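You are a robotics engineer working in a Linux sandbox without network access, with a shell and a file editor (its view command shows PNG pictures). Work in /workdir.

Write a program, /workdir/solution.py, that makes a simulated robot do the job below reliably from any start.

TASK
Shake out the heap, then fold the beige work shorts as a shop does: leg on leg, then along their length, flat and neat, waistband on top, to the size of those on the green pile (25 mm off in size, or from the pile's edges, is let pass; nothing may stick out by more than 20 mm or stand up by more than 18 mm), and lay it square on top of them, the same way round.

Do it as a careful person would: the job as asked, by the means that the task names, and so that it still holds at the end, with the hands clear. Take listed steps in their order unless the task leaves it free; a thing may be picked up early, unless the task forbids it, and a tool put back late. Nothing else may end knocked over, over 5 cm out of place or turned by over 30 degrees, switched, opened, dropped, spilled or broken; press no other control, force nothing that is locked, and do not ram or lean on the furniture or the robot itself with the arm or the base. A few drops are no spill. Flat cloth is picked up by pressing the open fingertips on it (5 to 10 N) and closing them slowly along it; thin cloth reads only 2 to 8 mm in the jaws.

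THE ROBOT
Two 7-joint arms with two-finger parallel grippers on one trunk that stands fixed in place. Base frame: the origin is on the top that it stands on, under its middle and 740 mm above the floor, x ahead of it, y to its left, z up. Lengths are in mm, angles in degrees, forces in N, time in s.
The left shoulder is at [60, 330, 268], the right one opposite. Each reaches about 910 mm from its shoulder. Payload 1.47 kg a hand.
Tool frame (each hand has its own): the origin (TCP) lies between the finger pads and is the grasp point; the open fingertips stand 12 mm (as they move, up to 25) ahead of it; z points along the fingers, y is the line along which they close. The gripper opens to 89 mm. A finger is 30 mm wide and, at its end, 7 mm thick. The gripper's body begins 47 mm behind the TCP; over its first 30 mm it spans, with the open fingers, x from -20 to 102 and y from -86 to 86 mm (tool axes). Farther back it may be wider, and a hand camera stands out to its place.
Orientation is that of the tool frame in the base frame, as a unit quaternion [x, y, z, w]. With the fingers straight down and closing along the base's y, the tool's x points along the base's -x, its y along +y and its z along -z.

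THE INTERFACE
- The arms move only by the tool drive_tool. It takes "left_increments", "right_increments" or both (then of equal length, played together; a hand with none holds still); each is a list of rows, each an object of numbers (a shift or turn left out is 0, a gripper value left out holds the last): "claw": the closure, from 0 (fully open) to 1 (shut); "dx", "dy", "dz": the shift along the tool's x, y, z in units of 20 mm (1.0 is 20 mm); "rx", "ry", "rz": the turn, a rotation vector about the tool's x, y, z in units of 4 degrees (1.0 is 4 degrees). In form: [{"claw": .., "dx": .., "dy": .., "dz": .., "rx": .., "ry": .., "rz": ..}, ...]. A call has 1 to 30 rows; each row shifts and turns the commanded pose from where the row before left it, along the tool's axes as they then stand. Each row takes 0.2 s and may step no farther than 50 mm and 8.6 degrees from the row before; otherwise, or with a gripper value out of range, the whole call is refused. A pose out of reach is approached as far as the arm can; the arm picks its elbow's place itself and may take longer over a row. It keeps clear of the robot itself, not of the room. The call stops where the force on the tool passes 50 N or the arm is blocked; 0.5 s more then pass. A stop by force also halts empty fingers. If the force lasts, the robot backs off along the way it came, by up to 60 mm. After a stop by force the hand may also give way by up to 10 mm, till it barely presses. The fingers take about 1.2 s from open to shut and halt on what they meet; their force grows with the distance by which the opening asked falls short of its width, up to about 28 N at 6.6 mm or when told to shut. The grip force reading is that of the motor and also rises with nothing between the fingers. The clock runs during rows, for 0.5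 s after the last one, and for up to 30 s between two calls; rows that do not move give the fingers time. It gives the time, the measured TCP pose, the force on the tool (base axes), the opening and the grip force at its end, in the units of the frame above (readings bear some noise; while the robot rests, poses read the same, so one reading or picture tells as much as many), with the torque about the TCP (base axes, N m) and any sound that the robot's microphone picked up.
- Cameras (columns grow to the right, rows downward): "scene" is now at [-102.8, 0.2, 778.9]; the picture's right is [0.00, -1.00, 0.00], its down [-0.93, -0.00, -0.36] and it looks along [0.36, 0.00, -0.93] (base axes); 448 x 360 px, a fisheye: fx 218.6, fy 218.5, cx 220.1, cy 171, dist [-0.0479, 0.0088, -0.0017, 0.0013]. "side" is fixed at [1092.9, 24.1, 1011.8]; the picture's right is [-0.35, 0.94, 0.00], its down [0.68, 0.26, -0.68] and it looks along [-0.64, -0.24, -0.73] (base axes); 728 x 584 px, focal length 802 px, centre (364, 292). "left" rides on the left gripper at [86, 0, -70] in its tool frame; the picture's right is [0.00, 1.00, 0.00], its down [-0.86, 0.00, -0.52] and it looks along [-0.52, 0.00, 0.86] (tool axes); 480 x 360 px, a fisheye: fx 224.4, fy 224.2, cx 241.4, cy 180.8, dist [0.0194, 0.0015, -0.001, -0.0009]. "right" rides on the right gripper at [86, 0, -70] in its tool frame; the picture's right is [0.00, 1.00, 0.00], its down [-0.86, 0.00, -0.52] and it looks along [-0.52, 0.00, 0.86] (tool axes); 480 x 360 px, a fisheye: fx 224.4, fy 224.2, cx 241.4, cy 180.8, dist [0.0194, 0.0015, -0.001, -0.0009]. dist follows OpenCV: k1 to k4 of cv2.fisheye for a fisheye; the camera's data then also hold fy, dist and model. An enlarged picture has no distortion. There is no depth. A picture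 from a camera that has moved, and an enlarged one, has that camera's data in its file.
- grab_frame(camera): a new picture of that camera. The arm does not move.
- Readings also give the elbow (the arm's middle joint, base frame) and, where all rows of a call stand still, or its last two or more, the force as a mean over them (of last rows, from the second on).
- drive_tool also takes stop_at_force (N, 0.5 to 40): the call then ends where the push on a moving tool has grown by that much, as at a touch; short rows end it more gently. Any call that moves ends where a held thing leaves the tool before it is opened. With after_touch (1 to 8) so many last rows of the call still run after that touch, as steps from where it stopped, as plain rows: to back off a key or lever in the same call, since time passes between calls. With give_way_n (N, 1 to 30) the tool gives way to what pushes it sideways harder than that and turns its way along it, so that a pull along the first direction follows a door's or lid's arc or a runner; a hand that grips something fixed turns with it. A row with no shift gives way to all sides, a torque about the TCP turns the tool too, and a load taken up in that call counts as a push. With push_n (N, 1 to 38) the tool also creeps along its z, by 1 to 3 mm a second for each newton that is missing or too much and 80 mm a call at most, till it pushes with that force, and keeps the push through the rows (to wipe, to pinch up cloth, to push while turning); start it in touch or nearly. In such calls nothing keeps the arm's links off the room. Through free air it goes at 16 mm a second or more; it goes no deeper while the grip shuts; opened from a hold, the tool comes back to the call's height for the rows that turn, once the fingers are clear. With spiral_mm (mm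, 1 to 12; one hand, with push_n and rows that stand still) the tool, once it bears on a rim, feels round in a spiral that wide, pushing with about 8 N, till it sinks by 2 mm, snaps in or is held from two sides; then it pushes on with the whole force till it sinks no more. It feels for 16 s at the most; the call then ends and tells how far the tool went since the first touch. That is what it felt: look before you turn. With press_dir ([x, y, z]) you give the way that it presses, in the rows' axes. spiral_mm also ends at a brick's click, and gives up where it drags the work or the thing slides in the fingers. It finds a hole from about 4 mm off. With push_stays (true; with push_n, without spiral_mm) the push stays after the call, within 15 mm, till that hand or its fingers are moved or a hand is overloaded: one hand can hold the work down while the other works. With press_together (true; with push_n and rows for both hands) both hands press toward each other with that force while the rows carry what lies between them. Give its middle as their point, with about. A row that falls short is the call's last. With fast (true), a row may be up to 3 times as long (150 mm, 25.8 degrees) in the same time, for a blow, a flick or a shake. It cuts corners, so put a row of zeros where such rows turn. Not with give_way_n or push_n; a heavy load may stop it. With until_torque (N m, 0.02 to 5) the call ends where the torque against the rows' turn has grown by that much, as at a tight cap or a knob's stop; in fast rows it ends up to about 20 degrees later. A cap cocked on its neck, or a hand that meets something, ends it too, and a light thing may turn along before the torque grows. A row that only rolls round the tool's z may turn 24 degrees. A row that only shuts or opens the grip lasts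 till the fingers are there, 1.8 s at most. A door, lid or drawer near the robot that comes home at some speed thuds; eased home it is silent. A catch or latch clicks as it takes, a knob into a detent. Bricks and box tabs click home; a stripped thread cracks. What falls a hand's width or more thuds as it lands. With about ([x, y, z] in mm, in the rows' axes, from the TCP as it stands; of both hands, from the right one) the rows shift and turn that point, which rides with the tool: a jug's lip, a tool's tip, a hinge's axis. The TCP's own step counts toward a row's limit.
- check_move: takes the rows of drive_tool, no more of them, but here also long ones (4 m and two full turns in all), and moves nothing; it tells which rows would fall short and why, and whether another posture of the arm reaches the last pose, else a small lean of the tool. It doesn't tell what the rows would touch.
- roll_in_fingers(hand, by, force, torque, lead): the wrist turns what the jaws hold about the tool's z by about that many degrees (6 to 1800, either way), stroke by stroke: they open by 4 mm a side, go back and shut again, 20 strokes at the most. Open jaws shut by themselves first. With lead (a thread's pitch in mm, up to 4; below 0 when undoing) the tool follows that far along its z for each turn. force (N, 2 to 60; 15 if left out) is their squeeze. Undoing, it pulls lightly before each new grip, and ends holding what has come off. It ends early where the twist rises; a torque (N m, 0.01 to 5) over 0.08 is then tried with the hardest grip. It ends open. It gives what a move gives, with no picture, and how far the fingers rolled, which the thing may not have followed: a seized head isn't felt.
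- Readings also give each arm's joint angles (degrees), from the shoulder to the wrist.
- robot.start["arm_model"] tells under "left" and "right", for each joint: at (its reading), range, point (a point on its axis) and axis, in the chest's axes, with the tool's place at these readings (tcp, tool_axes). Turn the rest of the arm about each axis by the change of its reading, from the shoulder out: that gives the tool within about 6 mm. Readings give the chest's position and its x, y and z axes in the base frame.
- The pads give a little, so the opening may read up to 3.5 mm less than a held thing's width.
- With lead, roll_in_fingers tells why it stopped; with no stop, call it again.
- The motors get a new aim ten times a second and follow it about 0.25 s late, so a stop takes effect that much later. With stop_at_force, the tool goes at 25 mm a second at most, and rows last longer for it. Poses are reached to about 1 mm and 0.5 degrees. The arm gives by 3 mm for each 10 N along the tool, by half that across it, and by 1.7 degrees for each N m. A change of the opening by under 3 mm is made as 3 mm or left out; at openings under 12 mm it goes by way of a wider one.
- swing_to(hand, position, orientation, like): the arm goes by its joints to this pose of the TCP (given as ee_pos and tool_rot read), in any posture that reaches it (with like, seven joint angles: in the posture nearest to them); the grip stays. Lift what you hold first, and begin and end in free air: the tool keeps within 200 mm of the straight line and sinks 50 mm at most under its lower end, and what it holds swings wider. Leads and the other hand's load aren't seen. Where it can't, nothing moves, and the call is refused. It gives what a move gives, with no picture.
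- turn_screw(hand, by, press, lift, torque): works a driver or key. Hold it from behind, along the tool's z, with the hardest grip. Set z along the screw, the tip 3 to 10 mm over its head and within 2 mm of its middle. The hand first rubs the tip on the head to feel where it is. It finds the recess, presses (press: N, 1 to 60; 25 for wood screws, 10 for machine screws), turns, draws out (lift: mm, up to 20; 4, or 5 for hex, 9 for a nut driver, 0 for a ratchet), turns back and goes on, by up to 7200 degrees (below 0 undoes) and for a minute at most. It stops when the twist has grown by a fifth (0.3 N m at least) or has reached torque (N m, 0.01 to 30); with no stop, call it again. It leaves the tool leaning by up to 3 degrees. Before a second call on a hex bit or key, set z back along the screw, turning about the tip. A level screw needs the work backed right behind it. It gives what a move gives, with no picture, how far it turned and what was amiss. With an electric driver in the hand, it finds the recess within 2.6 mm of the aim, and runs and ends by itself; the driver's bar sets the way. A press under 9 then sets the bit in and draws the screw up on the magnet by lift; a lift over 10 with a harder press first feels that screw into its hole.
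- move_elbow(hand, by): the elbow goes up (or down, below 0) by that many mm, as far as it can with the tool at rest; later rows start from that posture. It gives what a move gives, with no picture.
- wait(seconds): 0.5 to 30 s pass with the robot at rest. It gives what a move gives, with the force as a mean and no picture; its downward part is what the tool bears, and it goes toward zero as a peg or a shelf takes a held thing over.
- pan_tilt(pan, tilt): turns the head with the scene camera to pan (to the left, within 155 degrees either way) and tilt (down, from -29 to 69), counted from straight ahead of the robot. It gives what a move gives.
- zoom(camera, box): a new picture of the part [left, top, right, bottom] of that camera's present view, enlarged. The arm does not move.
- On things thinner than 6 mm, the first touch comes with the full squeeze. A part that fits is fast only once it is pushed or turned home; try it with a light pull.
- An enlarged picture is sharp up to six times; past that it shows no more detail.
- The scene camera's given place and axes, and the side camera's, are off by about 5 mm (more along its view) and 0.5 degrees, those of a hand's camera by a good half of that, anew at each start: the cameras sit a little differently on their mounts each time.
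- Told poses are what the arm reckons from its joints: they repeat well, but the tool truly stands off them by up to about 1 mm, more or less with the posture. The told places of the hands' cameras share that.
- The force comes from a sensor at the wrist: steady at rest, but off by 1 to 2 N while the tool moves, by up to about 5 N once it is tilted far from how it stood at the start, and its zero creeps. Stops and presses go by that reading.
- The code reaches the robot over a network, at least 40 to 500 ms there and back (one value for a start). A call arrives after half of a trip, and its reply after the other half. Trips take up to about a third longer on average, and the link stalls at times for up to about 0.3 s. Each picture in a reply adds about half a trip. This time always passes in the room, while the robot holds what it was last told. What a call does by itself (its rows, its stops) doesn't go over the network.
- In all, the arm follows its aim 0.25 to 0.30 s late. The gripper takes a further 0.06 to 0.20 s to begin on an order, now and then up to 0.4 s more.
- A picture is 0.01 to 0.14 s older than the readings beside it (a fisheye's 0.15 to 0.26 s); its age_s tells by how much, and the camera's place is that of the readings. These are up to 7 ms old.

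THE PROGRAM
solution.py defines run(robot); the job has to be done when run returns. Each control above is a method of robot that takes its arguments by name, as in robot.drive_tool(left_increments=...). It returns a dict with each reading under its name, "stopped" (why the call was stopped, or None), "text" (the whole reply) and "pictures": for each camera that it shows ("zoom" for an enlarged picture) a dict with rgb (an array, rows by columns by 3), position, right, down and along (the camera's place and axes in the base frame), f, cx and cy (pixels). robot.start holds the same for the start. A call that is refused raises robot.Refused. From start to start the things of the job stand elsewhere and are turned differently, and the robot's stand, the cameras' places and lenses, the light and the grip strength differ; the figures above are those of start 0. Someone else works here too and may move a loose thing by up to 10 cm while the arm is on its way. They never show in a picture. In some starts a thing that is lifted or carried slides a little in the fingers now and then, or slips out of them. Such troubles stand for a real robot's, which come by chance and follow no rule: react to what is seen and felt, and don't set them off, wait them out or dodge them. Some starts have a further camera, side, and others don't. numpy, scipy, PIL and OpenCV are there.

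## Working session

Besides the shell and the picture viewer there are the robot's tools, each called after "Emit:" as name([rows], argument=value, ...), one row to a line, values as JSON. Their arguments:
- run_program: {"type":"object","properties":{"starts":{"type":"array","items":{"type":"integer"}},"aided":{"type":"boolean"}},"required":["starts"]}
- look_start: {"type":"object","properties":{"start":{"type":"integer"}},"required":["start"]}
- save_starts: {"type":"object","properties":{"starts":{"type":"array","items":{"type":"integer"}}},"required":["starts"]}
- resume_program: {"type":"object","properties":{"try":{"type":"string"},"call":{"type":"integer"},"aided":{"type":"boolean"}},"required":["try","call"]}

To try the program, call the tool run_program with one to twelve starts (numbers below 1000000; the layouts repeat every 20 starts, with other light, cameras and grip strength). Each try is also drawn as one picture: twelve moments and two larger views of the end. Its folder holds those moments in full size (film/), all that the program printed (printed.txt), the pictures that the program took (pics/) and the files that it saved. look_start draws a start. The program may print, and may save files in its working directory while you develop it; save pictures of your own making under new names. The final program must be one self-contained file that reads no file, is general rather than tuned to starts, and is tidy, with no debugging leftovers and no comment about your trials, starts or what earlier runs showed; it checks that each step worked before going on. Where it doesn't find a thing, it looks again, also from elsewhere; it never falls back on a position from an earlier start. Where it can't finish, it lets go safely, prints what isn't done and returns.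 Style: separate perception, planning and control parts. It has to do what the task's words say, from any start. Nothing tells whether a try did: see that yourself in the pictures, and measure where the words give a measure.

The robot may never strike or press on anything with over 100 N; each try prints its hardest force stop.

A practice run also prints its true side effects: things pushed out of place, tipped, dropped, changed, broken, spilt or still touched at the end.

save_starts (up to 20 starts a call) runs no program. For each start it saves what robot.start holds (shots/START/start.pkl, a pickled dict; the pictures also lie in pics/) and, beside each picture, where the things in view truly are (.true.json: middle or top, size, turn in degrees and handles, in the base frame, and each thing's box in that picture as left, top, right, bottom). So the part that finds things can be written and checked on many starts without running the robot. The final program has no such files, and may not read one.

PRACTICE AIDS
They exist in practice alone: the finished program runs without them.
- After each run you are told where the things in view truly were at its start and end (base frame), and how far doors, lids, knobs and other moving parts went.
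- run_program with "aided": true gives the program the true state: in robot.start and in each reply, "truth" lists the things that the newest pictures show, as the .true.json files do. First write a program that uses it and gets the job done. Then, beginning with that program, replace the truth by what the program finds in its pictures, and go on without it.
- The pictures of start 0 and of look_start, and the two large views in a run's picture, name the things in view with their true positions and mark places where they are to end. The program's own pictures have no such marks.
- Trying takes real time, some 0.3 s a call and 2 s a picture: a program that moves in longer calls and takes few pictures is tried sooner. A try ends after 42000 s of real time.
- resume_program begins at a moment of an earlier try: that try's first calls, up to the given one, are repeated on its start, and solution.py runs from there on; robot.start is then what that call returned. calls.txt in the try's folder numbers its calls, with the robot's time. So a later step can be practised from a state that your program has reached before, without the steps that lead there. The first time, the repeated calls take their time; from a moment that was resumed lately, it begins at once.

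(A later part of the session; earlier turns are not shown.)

View /workdir/tmp/m0.png

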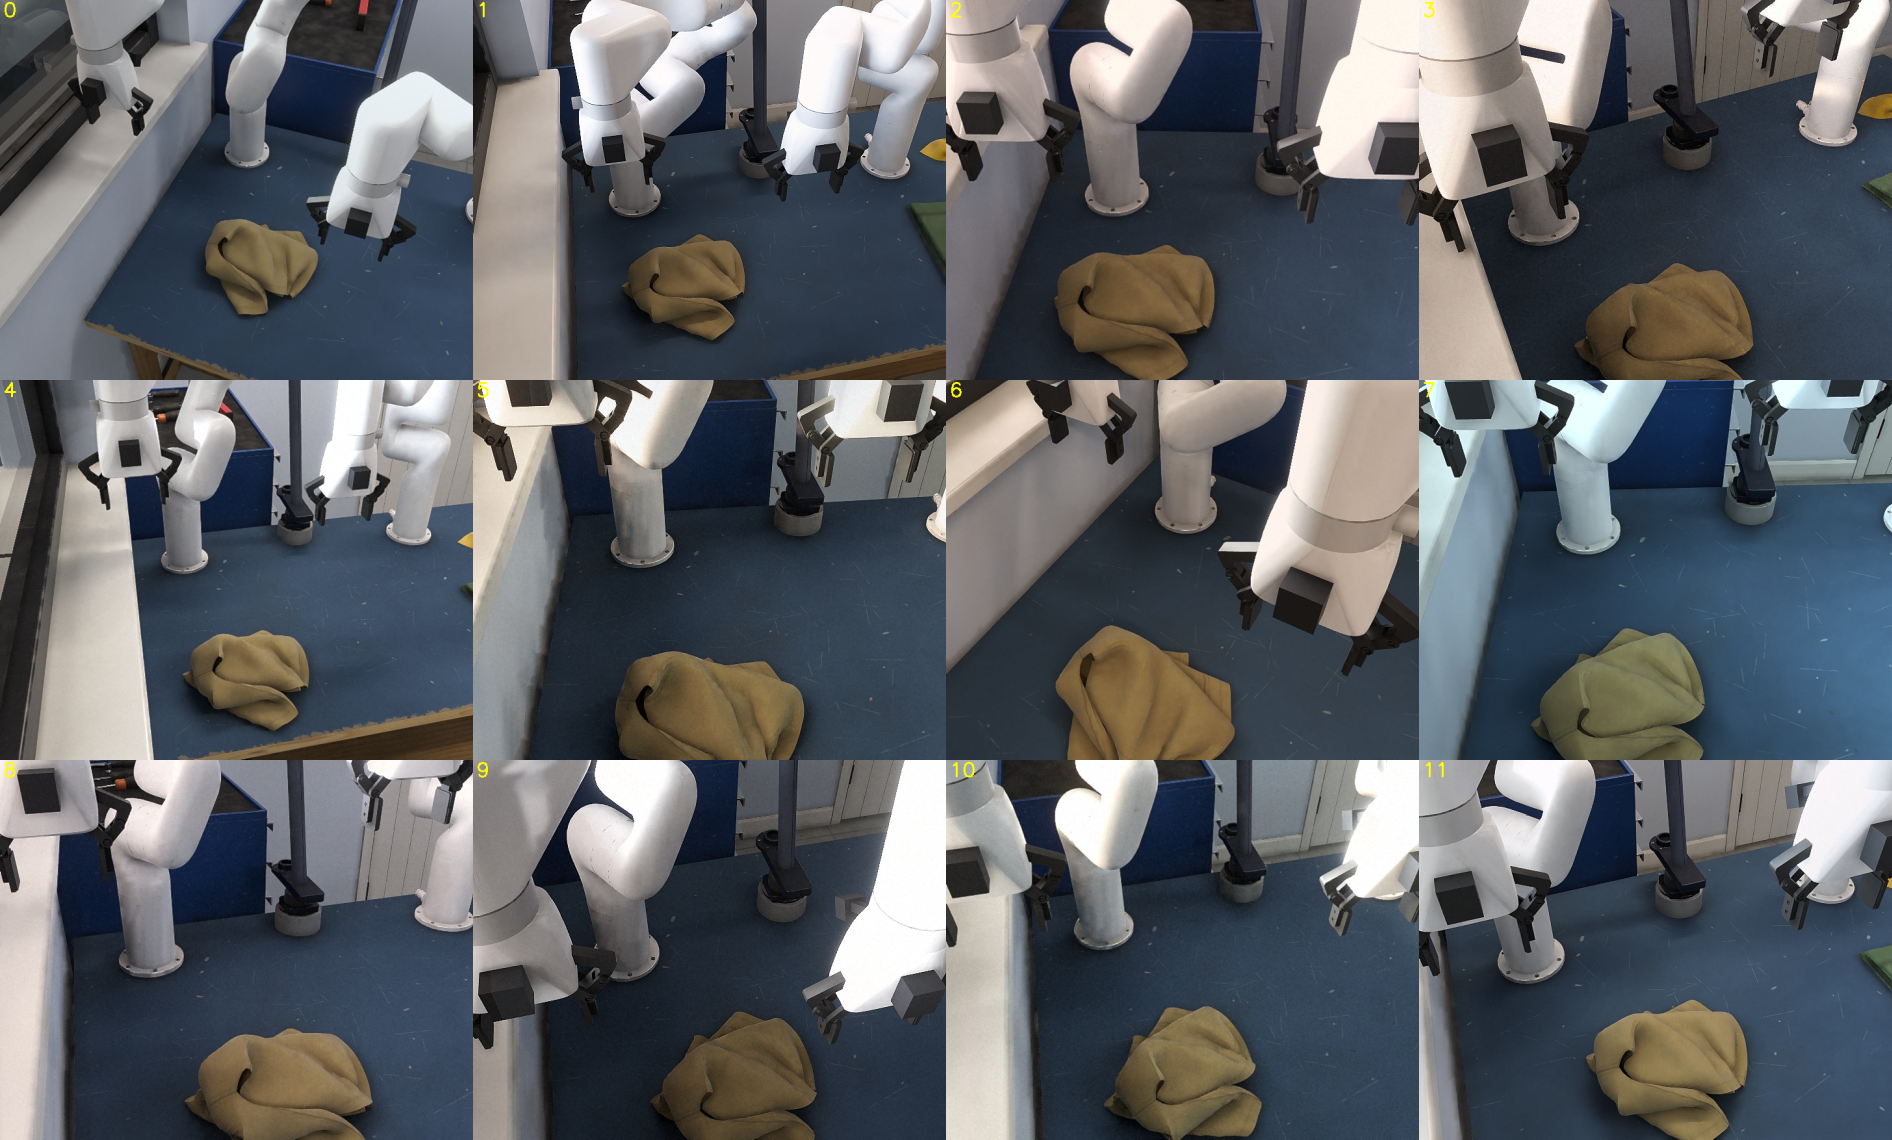

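```bash
cd /workdir; mkdir -p dev; cat > dev/base0.py <<'EOF'
import time, pickle, os
import numpy as np, cv2
from scipy.spatial.transform import Rotation as Rot, Slerp

def down(yaw=0., pitch=0., roll=0.):
    """fingers down, turned about base z by yaw; pitch>0 leans fingers towards tool +x (camera looks straighter down)"""
    return Rot.from_euler('z', yaw, degrees=True) * Rot.from_quat([0, 1, 0, 0]) * Rot.from_euler('y', pitch, degrees=True)* Rot.from_euler('x', roll, degrees=True)

class Arms:
    def __init__(s, robot):
        s.r = robot; s.last = robot.start; s.claw = {'left': 0., 'right': 0.}; s.n=0
    def take(s, rep):
        if 'left_ee_pos' in rep: s.last = rep
        return rep
    def pose(s, h):
        return np.array(s.last[h + '_ee_pos'], float), Rot.from_quat(s.last[h + '_tool_rot'])
    def rows(s, h, path):
        p, R = s.pose(h); out = []
        for q, Q, c in path:
            d = R.inv().apply(np.asarray(q) - p) / 20; w = np.degrees((R.inv() * Q).as_rotvec()) / 4
            row = dict(dx=float(d[0]), dy=float(d[1]), dz=float(d[2]), rx=float(w[0]), ry=float(w[1]), rz=float(w[2]))
            if c is not None: row['claw'] = float(c)
            out.append(row); p, R = np.asarray(q, float), Q
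        return out
    def play(s, paths, **kw):
        n = len(next(iter(paths.values())))
        for i in range(0, n, 30):
            rep = s.take(s.r.drive_tool(**{h + '_increments': s.rows(h, p[i:i + 30]) for h, p in paths.items()}, **kw))
            if rep['stopped']:
                print('STOPPED', rep['stopped']); break
        return rep
    def move(s, step=45., turn=8., n=1, claw=None, opts={}, **goal):
        for h, (q, Q) in goal.items():
            p, R = s.pose(h)
            if Q is None: Q=R
            n = max(n, int(np.ceil(np.linalg.norm(np.asarray(q) - p) / step)), int(np.ceil(np.degrees((R.inv() * Q).magnitude()) / turn)))
        paths = {}
        for h, (q, Q) in goal.items():
            p, R = s.pose(h)
            if Q is None: Q=R
            w = (R.inv() * Q).as_rotvec()
            paths[h] = [(p + (np.asarray(q) - p) * t, R * Rot.from_rotvec(w * t), claw) for t in np.arange(1, n + 1) / n]
        rep = s.play(paths, **opts)
        s.show()
        return rep
    def show(s):
        l=s.last
        print('t=%.1f'%l['clock'], *[(h[0], l[h+'_ee_pos'], l[h+'_contact_force'], l[h+'_width'], l[h+'_grasp_force']) for h in ('left','right')], l.get('truth',''))

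def keep(name, pic):
    pickle.dump(pic, open(name + '.pkl', 'wb'))
EOF
cat dev/base0.py > solution.py; cat >> solution.py <<'EOF'
def run(robot):
    a = Arms(robot)
    t=time.time()
    print(os.getcwd(), os.listdir('.'))
    rep=robot.pan_tilt(pan=0, tilt=60); print(rep['text'], list(rep['pictures']))
    rep=a.move(left=([400,420,330],down(0,31)), right=([330,-200,330],down(0,31)))
    print(rep['text'], list(rep.get('pictures',{})))
    for c in ('scene','left','right'):
        rep=robot.grab_frame(camera=c); print(rep['text']); keep('g_'+c,rep['pictures'][c])
    rep=robot.zoom(camera='left',box=[120,90,360,270]); print(rep['text'],{k:(v.shape if k=='rgb' else v) for k,v in rep['pictures']['zoom'].items()}); keep('z_left',rep['pictures']['zoom'])
    rep=robot.zoom(camera='right',box=[120,90,360,270]); keep('z_right',rep['pictures']['zoom'])
    rep=robot.zoom(camera='scene',box=[140,100,320,220]);print(rep['text'],{k:(v.shape if k=='rgb' else v) for k,v in rep['pictures']['zoom'].items()});  keep('z_scene',rep['pictures']['zoom'])
    rep=a.move(left=([400,200,150],down(90,-10)))
    rep=robot.zoom(camera='left',box=[120,90,360,270]); keep('z_left2',rep['pictures']['zoom'])
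    print(time.time()-t)
EOF
```

```text
(no output)
```

Emit:
run_program(starts=[0], aided=true)

```text
start 0: the program ran to its end; ended at 11 s after 10 calls; force stops 0; side effects: none; picture: runs/003_start0/film.png
truly, at the start (base frame, mm): beige work shorts middle [409.0, -185.0, 30.0], its own corners (two of the hem, then the upper outer ends) [[458.0, -198.0, 1.0], [464.0, -87.0, 1.0], [350.0, -54.0, 4.0], [312.0, -192.0, 3.0]], the middle of its top edge [394.0, -102.0, 1.0], 19% lying open
truly, at the end (base frame, mm): beige work shorts middle [409.0, -185.0, 30.0], its own corners (two of the hem, then the upper outer ends) [[458.0, -198.0, 1.0], [464.0, -87.0, 1.0], [350.0, -54.0, 4.0], [312.0, -192.0, 3.0]], the middle of its top edge [394.0, -102.0, 1.0], 19% lying open; folded green shorts middle [455.0, 492.0, 24.0], turned 93.0 degrees; folded green shorts middle [463.0, 492.0, 8.0], turned 90.0 degrees; duster middle [216.0, 554.0, 19.0], its own corners [[298.0, 500.0, 4.0], [230.0, 561.0, 1.0], [246.0, 602.0, 25.0], [134.0, 445.0, 2.0]], 28% lying open
ol_rot: [0.0, 0.964, -0.001, -0.266]
left_contact_force: [0.1, -0.1, -0.2]
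left_moment: [0.01, 0.06, 0.0]
left_width: 88.8
left_grasp_force: 0.0
left_joint angles: [-79.2, 52.9, 107.7, 93.7, -34.8, 129.1, -148.3]
left_elbow: [151.1, 540.9, 458.1]
right_ee_pos: [329.7, -199.7, 329.7]
right_tool_rot: [-0.001, 0.964, 0.001, -0.266]
right_contact_force: [0.3, 0.1, 0.1]
right_moment: [-0.01, 0.02, 0.0]
right_width: 88.8
right_grasp_force: 0.1
right_joint angles: [-77.4, -48.1, 64.0, 106.9, 31.4, 125.9, 158.4]
right_elbow: [61.9, -122.1, 481.1]
left joints allow a turn about the tool's z of: [60.0, -360.0]
right joints allow a turn about the tool's z of: [60.0, -360.0]
chest position: [-0.0, -0.0, 268.0]
chest axes: [[1.0, 0.0, 0.0], [0.0, 1.0, 0.0], [0.0, 0.0, 1.0]]
head pan, tilt: [-0.1, 60.0] []
taken
taken
taken
1.71 times; it has an f, cx and cy of its own {'position': array([362.8, 419.2, 434.7]), 'right': array([-1.e-03,  1.e+00, -1.e-04]), 'down': array([1.    , 0.001 , 0.0046]), 'along': array([ 4.6e-03, -1.0e-04, -1.0e+00]), 'f': 384.1, 'cx': 243.2, 'cy': 241.5, 'age_s': 0.218, 'rgb': (480, 480, 3)}
2.22 times; it has an f, cx and cy of its own {'position': array([-9.160e+01, -1.000e-01,  7.885e+02]), 'right': array([-0.0011, -1.    ,  0.    ]), 'down': array([-0.8662,  0.001 , -0.4997]), 'along': array([ 4.997e-01, -6.000e-04, -8.662e-01]), 'f': 484.3, 'cx': 195.4, 'cy': 253.3, 'age_s': 0.233, 'rgb': (448, 448, 3)}
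t=10.5 ('l', [398.9, 201.5, 149.3], [-0.3, 0.1, 0.0], 88.8, 0.1) ('r', [329.7, -199.7, 329.7], [0.3, 0.0, 0.3], 88.8, 0.1) [{'name': 'beige work shorts', 'centre': [409.0, -185.0, 30.0], 'corners': [[552.0, -167.0, 10.0], [423.0, -53.0, 10.0], [291.0, -114.0, 10.0], [368.0, -306.0, 1.0]], 'top_z': 111.0, 'own_corners': [[458.0, -198.0, 1.0], [464.0, -87.0, 1.0], [350.0, -54.0, 4.0], [312.0, -192.0, 3.0]], 'lies_open': 0.19, 'neck': [394.0, -102.0, 1.0]}, {'name': 'folded green shorts', 'centre': [455.0, 492.0, 24.0], 'size': [317.0, 278.0, 16.0], 'yaw': 93.0, 'tilt': 0, 'foot_top_z': [16.0, 32.0]}, {'name': 'folded green shorts', 'centre': [463.0, 492.0, 8.0], 'size': [317.0, 278.0, 16.0], 'yaw': 90.0, 'tilt': 0, 'foot_top_z': [-3.0, 18.0]}, {'name': 'duster', 'centre': [216.0, 554.0, 19.0], 'corners': [[298.0, 500.0, 4.0], [240.0, 640.0, 6.0], [116.0, 581.0, 12.0], [134.0, 445.0, 2.0]], 'top_z': 62.0, 'own_corners': [[298.0, 500.0, 4.0], [230.0, 561.0, 1.0], [246.0, 602.0, 25.0], [134.0, 445.0, 2.0]], 'lies_open': 0.28}]
9.207474946975708
```

```bash
cd /workdir; ls -R runs/003_start0; cat runs/003_start0/calls.txt; head -c 2500 runs/003_start0/printed.txt
```

```text
runs/003_start0:
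calls.txt
film
film.png
g_left.pkl
g_right.pkl
g_scene.pkl
pics
printed.txt
solution.py
z_left.pkl
z_left2.pkl
z_right.pkl
z_scene.pkl

runs/003_start0/film:
00_0s.png
01_0s.png
02_6s.png
03_6s.png
04_6s.png
05_6s.png
06_6s.png
07_6s.png
08_6s.png
09_6s.png
10_11s.png
11_11s.png

runs/003_start0/pics:
000_left.json
000_left.png
000_right.json
000_right.png
000_scene.json
000_scene.png
000_side.json
000_side.png
004_scene.json
004_scene.png
005_left.json
005_left.png
006_right.json
006_right.png
007_zoom.json
007_zoom.png
008_zoom.json
008_zoom.png
009_zoom.json
009_zoom.png
011_zoom.json
011_zoom.png
1 1.2 s pan_tilt
2 5.7 s drive_tool
3 5.7 s grab_frame
4 5.9 s grab_frame
5 6.0 s grab_frame
6 6.2 s zoom
7 6.3 s zoom
8 6.5 s zoom
9 10.5 s drive_tool
10 10.6 s zoom
/workdir/runs/003_start0 ['.link', 'solution.py', 'printed.txt', 'pics']
clock: 1.2
left_ee_pos: [527.9, 21.5, 319.4]
left_tool_rot: [0.0, 1.0, 0.0, 0.0]
left_contact_force: [-0.1, 0.0, 0.1]
left_moment: [-0.01, -0.01, 0.0]
left_width: 88.8
left_grasp_force: 0.0
left_joint angles: [11.9, 18.4, 27.0, 80.5, -8.3, 83.1, -141.3]
left_elbow: [189.0, 279.1, 531.0]
right_ee_pos: [440.4, -466.4, 368.9]
right_tool_rot: [-0.001, 1.0, -0.001, 0.001]
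right_contact_force: [0.1, 0.0, 0.1]
right_moment: [0.0, 0.01, -0.01]
right_width: 88.8
right_grasp_force: 0.1
right_joint angles: [-74.8, -21.2, 44.2, 108.0, 14.6, 87.5, 146.7]
right_elbow: [77.0, -252.1, 555.0]
chest position: [-0.0, -0.0, 268.0]
chest axes: [[1.0, 0.0, 0.0], [0.0, 1.0, 0.0], [0.0, 0.0, 1.0]]
head pan, tilt: [-0.1, 60.0] []
t=5.7 ('l', [400.9, 419.5, 330.1], [0.1, -0.1, -0.2], 88.8, 0.0) ('r', [329.7, -199.7, 329.7], [0.3, 0.1, 0.1], 88.8, 0.1) [{'name': 'beige work shorts', 'centre': [409.0, -185.0, 30.0], 'corners': [[552.0, -167.0, 10.0], [423.0, -53.0, 10.0], [291.0, -114.0, 10.0], [368.0, -306.0, 1.0]], 'top_z': 111.0, 'own_corners': [[458.0, -198.0, 1.0], [464.0, -87.0, 1.0], [350.0, -54.0, 4.0], [312.0, -192.0, 3.0]], 'lies_open': 0.19, 'neck': [394.0, -102.0, 1.0]}, {'name': 'folded green shorts', 'centre': [455.0, 492.0, 24.0], 'size': [317.0, 278.0, 16.0], 'yaw': 93.0, 'tilt': 0, 'foot_top_z': [16.0, 32.0]}, {'name': 'folded green shorts', 'centre': [463.0, 492.0, 8.0], 'size': [317.0, 278.0, 16.0], 'yaw': 90.0, 'tilt': 0, 'foot_top_z': [-3.0, 18.0]}, {'name': 'duster', 'centre': [216.0, 554.0, 19.0], 'corners': [[298.0, 500.0, 4.0], [240.0, 640.0, 6.0], [116.0, 581.0, 12.0], [134.0, 445.0, 2.0]], 'top_z': 62.0, 'own_corners': [[298.0, 500.0, 4.0], [230.0, 561.0, 1.0], [246.0, 602.0, 25.0], [134.0, 445.0, 2.0]], 'lies_open': 0.28}]
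clock: 5.7
left_ee_pos: [400.9, 419.5, 330.1]
left_tool_rot: [0.0, 0.964, -0.001, -0.266]
left_contact_force: [0.1, -0.1, -0.2]
left_moment: [0.01, 0.06, 0.0]
left_width: 88.8
left_grasp_force: 0.0
left_joint angles: [-79.2, 52.9, 107.7, 93.7, -34.8, 129.1, -148.3]
left_elbow: [151.1, 540.9, 458.1]
right_ee_pos: [329.7, -199.7, 329.7]
right_tool_rot: [-0.001, 0.964, 0.001, -0.266]
right_contact_force: [0.3, 0.1, 0.1]
right_moment: [-0.01, 0.02, 0.0]
right_width: 88.8
right_grasp_force: 0.1
right_joint angles: [-77.4, -48.1, 64.0, 106.9, 31.4, 125.9, 158.4]
right_elbow: [61.9, -122.1, 481.1]
left joints allow a turn about the tool's z of: [60.0, -360.0]
right joints 
```

View /workdir/runs/003_start0/film.png

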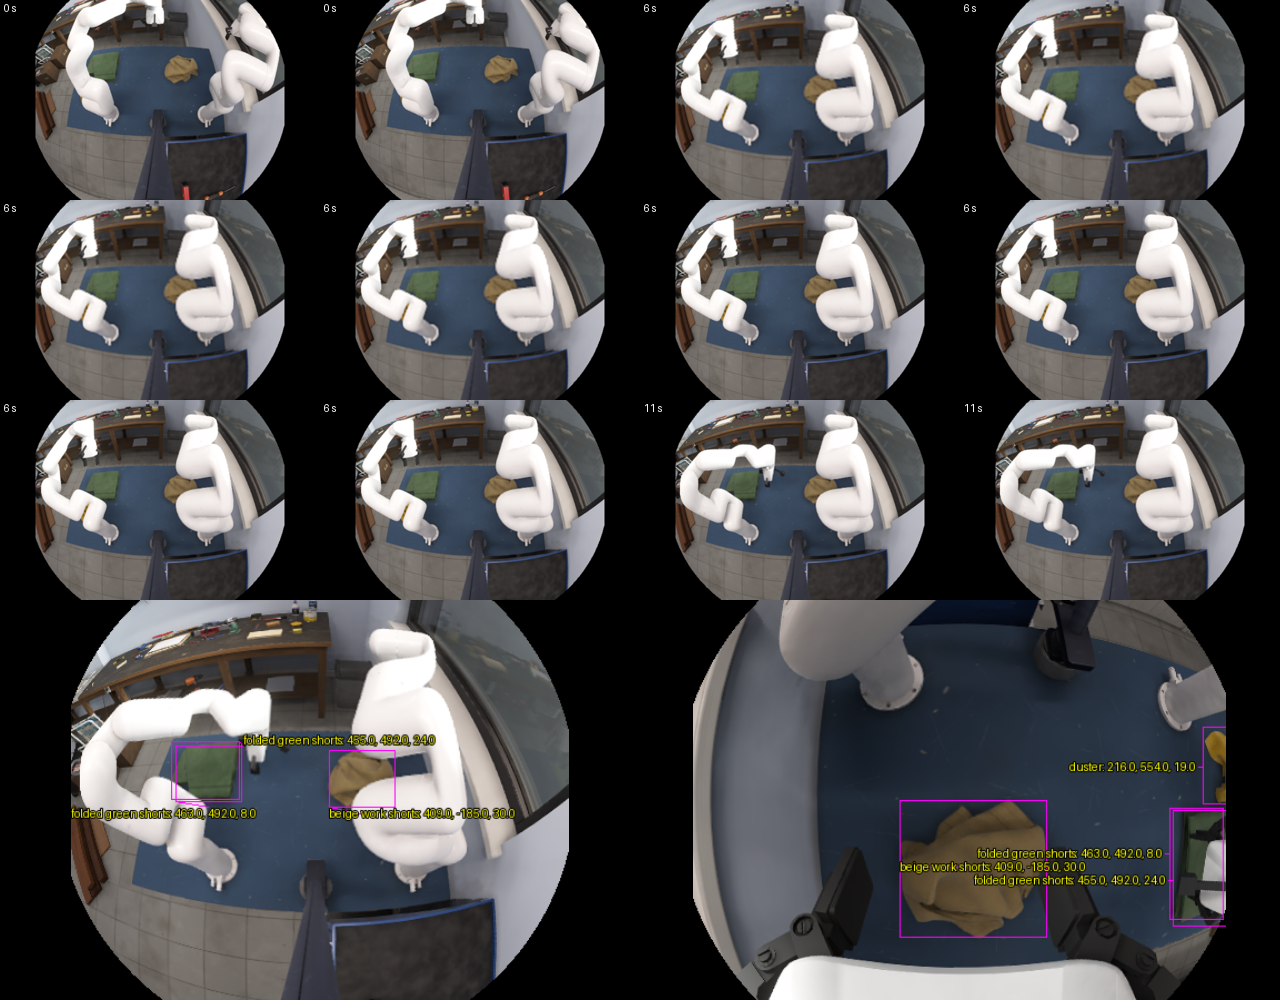

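```bash
cd /workdir; cat > dev/mont.py <<'EOF'
import sys,cv2,numpy as np,os
# usage: mont.py out cols size files...
out,cols,size=sys.argv[1],int(sys.argv[2]),int(sys.argv[3]); fs=sys.argv[4:]
ims=[]
for f in fs:
    im=cv2.imread(f); s=size/max(im.shape[:2]); im=cv2.resize(im,None,fx=s,fy=s,interpolation=cv2.INTER_AREA if s<1 else cv2.INTER_CUBIC)
    p=f.split('/'); lab=(p[1][-9:]+' ' if len(p)>2 else '')+p[-1][:-4]
    cv2.putText(im,lab,(4,14),0,.45,(0,255,255),1); ims.append(im)
H=max(i.shape[0] for i in ims);W=max(i.shape[1] for i in ims)
rows=(len(ims)+cols-1)//cols
M=np.zeros((rows*H,cols*W,3),np.uint8)
for k,i in enumerate(ims): M[k//cols*H:k//cols*H+i.shape[0],k%cols*W:k%cols*W+i.shape[1]]=i
cv2.imwrite(out,M)
EOF
python3 dev/mont.py tmp/m.png 2 720 runs/003_start0/pics/*zoom.png
```

```text
(no output)
```

View /workdir/tmp/m.png

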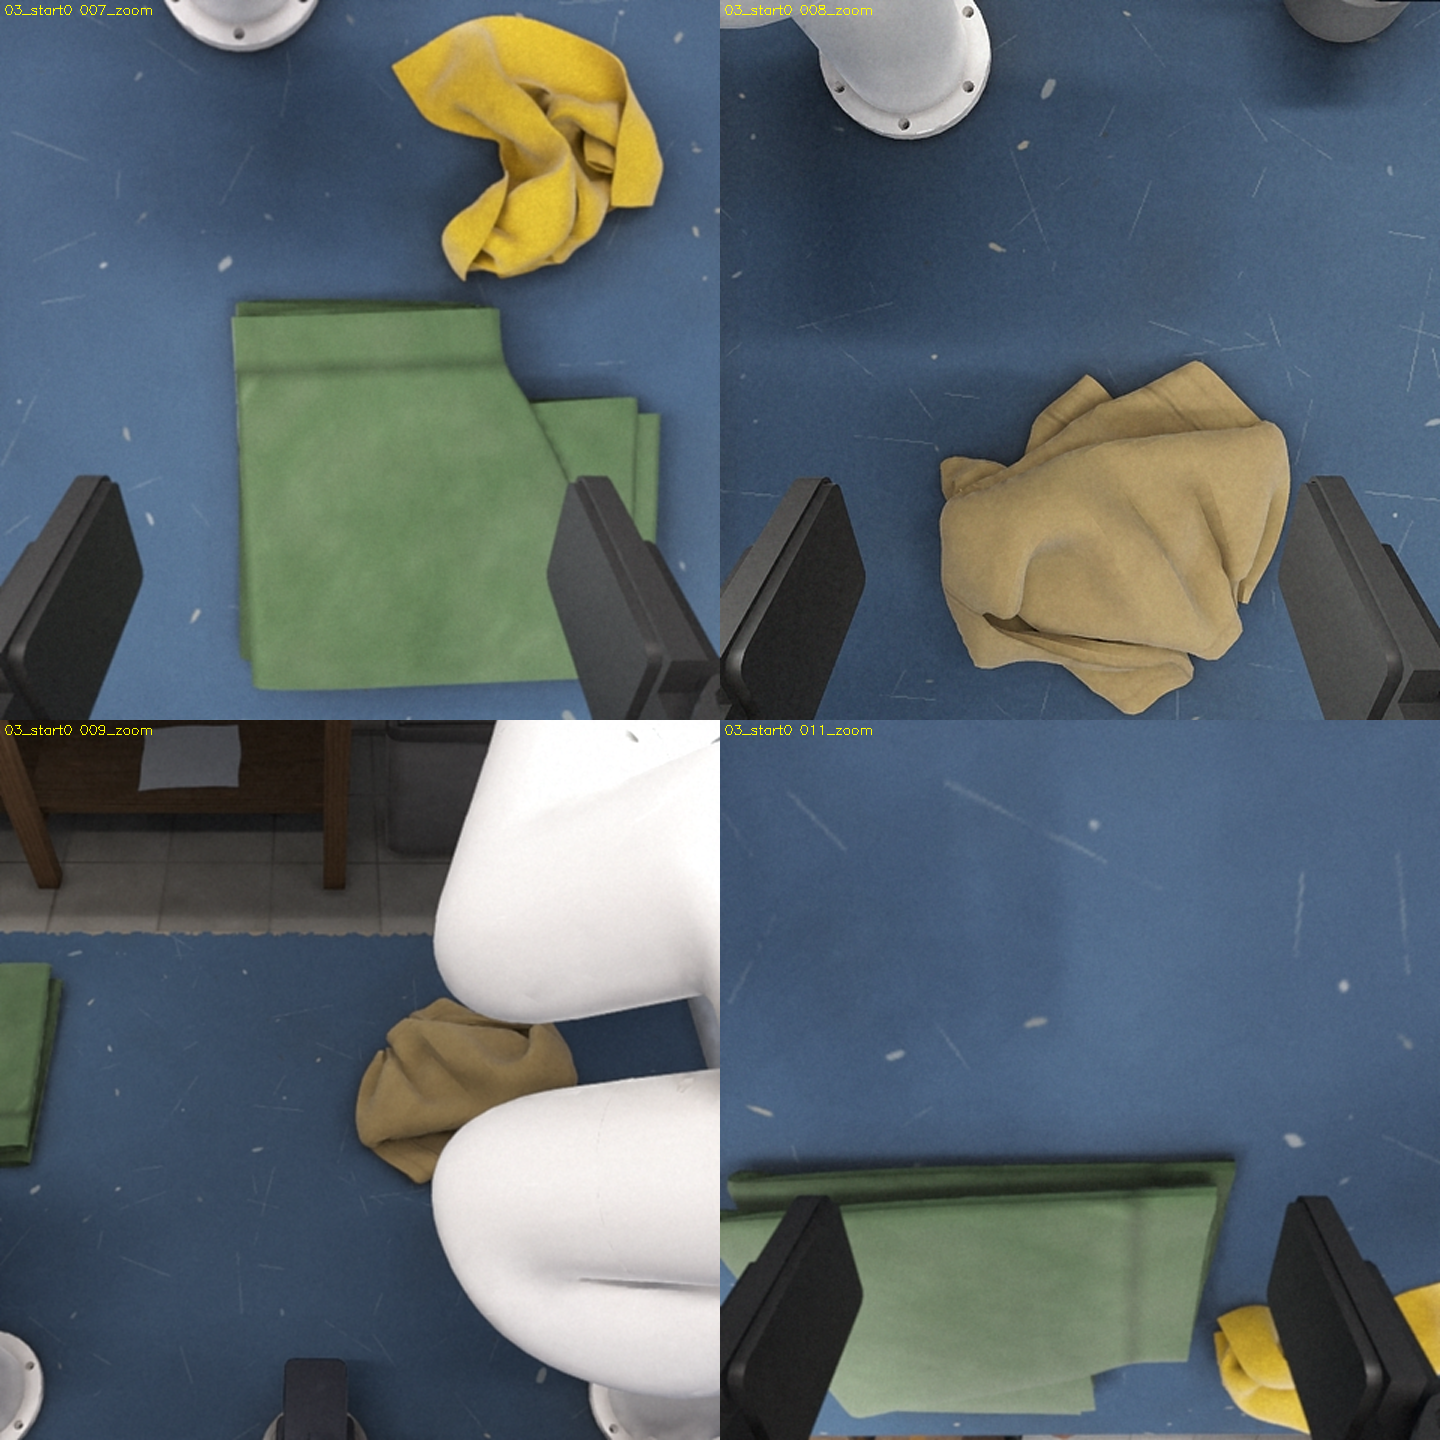

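```bash
cd /workdir; cat >> dev/base0.py <<'EOF'
def brief(rep):
    for t in rep.get('truth',[]) or []:
        if t['name'].startswith('beige'): print('   truth', {k:t[k] for k in t if k not in('name','box')})
def _show(s):
    l=s.last
    print('t=%.1f real=%.0f'%(l['clock'],time.time()-T0), *[(h[0], l[h+'_ee_pos'], l[h+'_contact_force'], l[h+'_width'], l[h+'_grasp_force']) for h in ('left','right')], flush=True)
T0=time.time()
Arms.show=_show
def truth(rep):
    return [t for t in rep['truth'] if t['name'].startswith('beige')][0]
def zoom(robot,cam,box,name=None):
    rep=robot.zoom(camera=cam,box=list(box)); brief(rep); return rep
def pinch(a, spots, width=50, force=7, z0=45):
    c0=1-width/89
    a.move(claw=c0,**{h:([p[0],p[1],z0],R) for h,(p,R) in spots.items()})
    a.move(step=5,opts=dict(stop_at_force=3),**{h:([p[0],p[1],5],R) for h,(p,R) in spots.items()})
    rows=[dict(claw=float(c)) for c in [c0]*3+list(np.linspace(c0,1,12))+[1,1]]
    rep=a.take(a.r.drive_tool(push_n=force,**{h+'_increments':rows for h in spots})); a.show(); print(rep['text'][:300], rep['stopped'])
EOF
cat dev/base0.py > solution.py; cat >> solution.py <<'EOF'
def run(robot):
    a = Arms(robot)
    robot.pan_tilt(pan=0, tilt=50)
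    a.move(left=([400,350,330],down(0,0)), right=([318,-190,200],down(0,0)))
    pinch(a,{'right':([320,-190],down(0))},width=40,z0=70)
    a.move(right=([320,-190,100],down(0)))
    zoom(robot,'right',[120,120,360,360])
    a.move(right=([400,-100,560],down(0)))
    zoom(robot,'scene',[110,60,330,280])
    robot.grab_frame(camera='side')
    a.move(left=([400,330,330],down(-90,-35)))
    robot.grab_frame(camera='left')
    zoom(robot,'left',[90,30,390,330])
EOF
```

```text
(no output)
```

Emit:
run_program(starts=[0], aided=true)

```text
start 0: the program ran to its end; ended at 28 s after 13 calls; force stops 0; side effects: work shorts is still touched; picture: runs/004_start0/film.png
truly, at the start (base frame, mm): beige work shorts middle [409.0, -185.0, 30.0], its own corners (two of the hem, then the upper outer ends) [[458.0, -198.0, 1.0], [464.0, -87.0, 1.0], [350.0, -54.0, 4.0], [312.0, -192.0, 3.0]], the middle of its top edge [394.0, -102.0, 1.0], 19% lying open
truly, at the end (base frame, mm): beige work shorts middle [427.0, -102.0, 307.0], its own corners (two of the hem, then the upper outer ends) [[390.0, -169.0, 20.0], [509.0, -64.0, 126.0], [353.0, -101.0, 417.0], [436.0, -60.0, 263.0]], the middle of its top edge [392.0, -109.0, 414.0], 13% lying open; folded green shorts middle [455.0, 492.0, 24.0], turned 93.0 degrees; folded green shorts middle [463.0, 492.0, 8.0], turned 90.0 degrees; duster middle [216.0, 554.0, 19.0], its own corners [[298.0, 500.0, 4.0], [230.0, 561.0, 1.0], [246.0, 602.0, 25.0], [134.0, 445.0, 2.0]], 28% lying open
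t=4.3 real=2 ('l', [399.5, 350.4, 329.5], [-0.1, -0.1, -0.3], 88.8, 0.1) ('r', [318.4, -190.3, 200.0], [0.2, -0.7, -0.2], 88.8, 0.0)
t=6.4 real=4 ('l', [399.6, 350.3, 329.5], [-0.2, 0.0, -0.2], 88.8, 0.1) ('r', [319.1, -189.4, 70.7], [0.2, 0.0, -0.2], 39.6, 0.1)
STOPPED stopped in row 11 (right hand): the force on the tool changed by as much as was asked; the commanded pose now lies on the row's line, as far along as the tool got
t=9.1 real=18 ('l', [399.5, 350.4, 329.5], [-0.3, 0.0, -0.1], 88.8, 0.0) ('r', [320.3, -190.0, 30.7], [0.6, 0.1, 2.2], 39.6, 0.3)
t=19.9 real=117 ('l', [399.5, 350.4, 329.6], [-0.1, 0.0, -0.3], 88.8, 0.0) ('r', [321.6, -188.6, 31.5], [0.7, 1.2, 7.1], 6.4, 15.6)
clock: 19.9
left_ee_pos: [399.5, 350.4, 329.6]
left_tool_rot: [0.0, 1.0, 0.0, 0.0]
left_contact_force: [-0.1, 0.0, -0.3]
left_mean force: [-0.19, -0.05, -0.16]
left_moment: [0.0, 0.01, -0.01]
left_width: 88.8
left_grasp_force: 0.0
left_joint angles: [18.3, -28.5, -16.7, 125.8, -8.0, 81.8, -175.3]
le None
t=21.0 real=126 ('l', [399.6, 350.3, 329.6], [-0.1, -0.1, -0.2], 88.8, 0.1) ('r', [318.5, -191.3, 97.9], [0.5, 0.1, -0.4], 4.0, 8.5)
   truth {'centre': [408.0, -190.0, 36.0], 'corners': [[553.0, -167.0, 10.0], [450.0, -60.0, 2.0], [277.0, -156.0, 25.0], [368.0, -306.0, 1.0]], 'top_z': 123.0, 'own_corners': [[458.0, -198.0, 1.0], [447.0, -75.0, 1.0], [319.0, -96.0, 1.0], [309.0, -196.0, 1.0]], 'lies_open': 0.19, 'neck': [372.0, -128.0, 1.0]}
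t=24.3 real=150 ('l', [399.5, 350.5, 329.6], [-0.2, 0.0, -0.1], 88.8, 0.0) ('r', [400.7, -101.5, 547.1], [0.2, -0.4, -2.6], 4.0, 8.6)
   truth {'centre': [427.0, -107.0, 307.0], 'corners': [[538.0, -103.0, 165.0], [484.0, -4.0, 250.0], [308.0, -106.0, 123.0], [386.0, -210.0, 42.0]], 'top_z': 539.0, 'own_corners': [[388.0, -196.0, 23.0], [507.0, -69.0, 125.0], [353.0, -103.0, 417.0], [437.0, -65.0, 262.0]], 'lies_open': 0.14, 'neck': [391.0, -111.0, 414.0]}
t=28.0 real=173 ('l', [399.5, 334.4, 331.7], [0.0, 0.0, 0.1], 88.8, 0.0) ('r', [400.9, -101.6, 547.3], [0.3, -0.2, -2.6], 4.0, 9.5)
   truth {'centre': [428.0, -102.0, 307.0], 'corners': [[546.0, -111.0, 162.0], [480.0, 0.0, 251.0], [307.0, -95.0, 124.0], [394.0, -185.0, 38.0]], 'top_z': 540.0, 'own_corners': [[393.0, -171.0, 20.0], [508.0, -62.0, 126.0], [353.0, -101.0, 417.0], [435.0, -60.0, 263.0]], 'lies_open': 0.13, 'neck': [392.0, -110.0, 414.0]}
```

```bash
cd /workdir; ls runs/004_start0/pics; python3 dev/mont.py tmp/m.png 3 600 runs/004_start0/pics/0[0-9][1-9]*.png runs/004_start0/pics/010*.png
```

```text
000_left.json
000_left.png
000_right.json
000_right.png
000_scene.json
000_scene.png
000_side.json
000_side.png
009_zoom.json
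009_zoom.png
011_zoom.json
011_zoom.png
012_side.json
012_side.png
015_left.json
015_left.png
016_zoom.json
016_zoom.png[ WARN:0@0.060] global loadsave.cpp:275 findDecoder imread_('runs/004_start0/pics/010*.png'): can't open/read file: check file path/integrity
Traceback (most recent call last):
  File "/workdir/dev/mont.py", line 6, in <module>
    im=cv2.imread(f); s=size/max(im.shape[:2]); im=cv2.resize(im,None,fx=s,fy=s,interpolation=cv2.INTER_AREA if s<1 else cv2.INTER_CUBIC)
                                 ^^^^^^^^
AttributeError: 'NoneType' object has no attribute 'shape'
```

View /workdir/tmp/m.png

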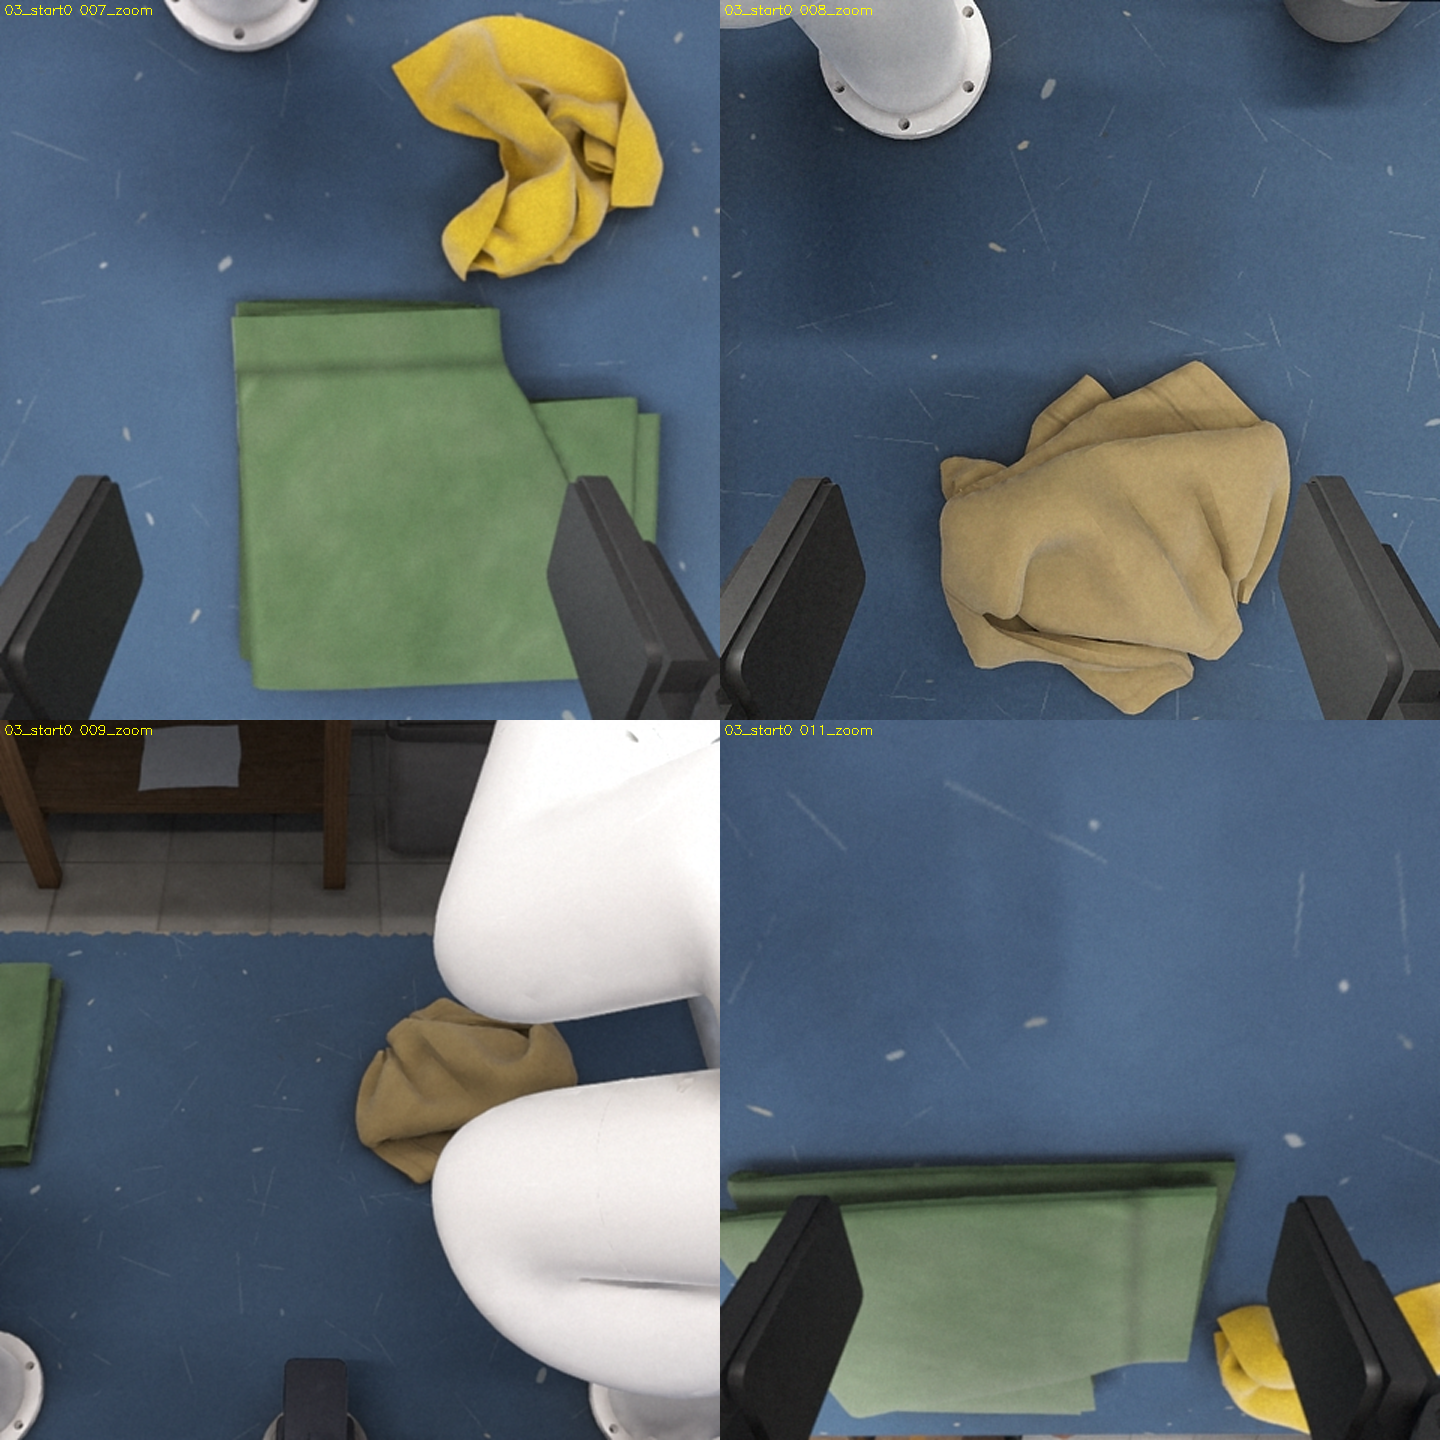

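```bash
cd /workdir; python3 dev/mont.py tmp/m.png 3 500 $(ls runs/004_start0/pics/*.png | grep -v 000_)
```

```text
(no output)
```

View /workdir/tmp/m.png

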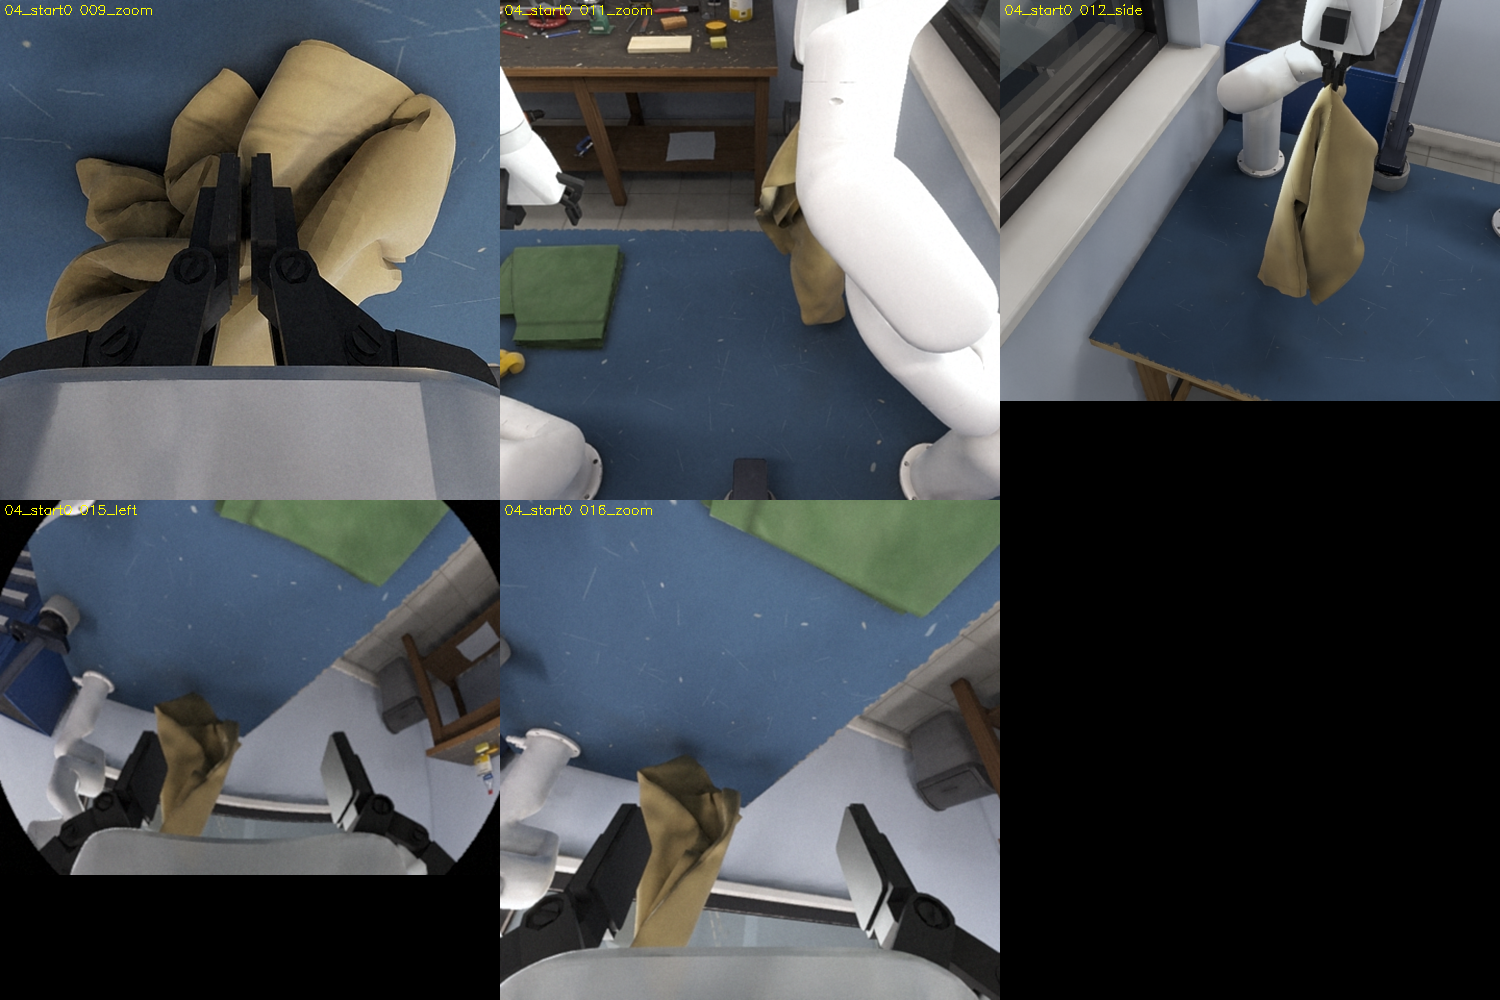

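```bash
cd /workdir; cat > dev/cam.py <<'EOF'
import numpy as np, cv2, json, pickle
def load(path):
    d=json.load(open(path[:-4]+'.json')); d={k:(np.array(v) if isinstance(v,list) else v) for k,v in d.items()}
    d['rgb']=cv2.imread(path)[:,:,::-1].copy(); return d
def project(c,P):
    q=(np.asarray(P,float)-c['position'])@np.array([c['right'],c['down'],c['along']]).T
    if c.get('model')=='fisheye':
        r=np.hypot(q[...,0],q[...,1])+1e-9; t=np.arctan2(r,q[...,2]); k=c['dist']
        s=t*(1+k[0]*t**2+k[1]*t**4+k[2]*t**6+k[3]*t**8)/r
    else: s=1/np.maximum(q[...,2],1e-3)
    return np.stack([c['cx']+c['f']*s*q[...,0],c['cy']+c.get('fy',c['f'])*s*q[...,1]],-1)
def top(c,x0=-200,x1=800,y0=-700,y1=900,res=2,z=0):
    X,Y=np.meshgrid(np.arange(x1,x0,-res),np.arange(y1,y0,-res),indexing='ij')
    uv=project(c,np.stack([X,Y,X*0+z],-1)).astype(np.float32)
    return cv2.remap(c['rgb'],uv[...,0],uv[...,1],cv2.INTER_CUBIC)
EOF
python3 -c "
import sys; sys.path.insert(0,'dev')
from cam import *
ims=[]
for i in range(20):
    d=pickle.load(open(f'shots/{i}/start.pkl','rb'))
    im=top(d['pictures']['scene'],res=4)[:,:,::-1].copy()
    for x in range(0,801,200): cv2.line(im,(0,(800-x)//4),(400,(800-x)//4),(0,0,255) if x==0 else (160,160,160),1)
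    for y in range(-600,801,200): cv2.line(im,((900-y)//4,0),((900-y)//4,250),(0,0,255) if y==0 else (160,160,160),1)
    cv2.putText(im,str(i),(5,25),0,1,(0,255,255),2); ims.append(im)
cv2.imwrite(f'tmp/m.png',np.vstack([np.hstack(ims[k*4:k*4+4]) for k in range(5)]))
"
```

```text
(no output)
```

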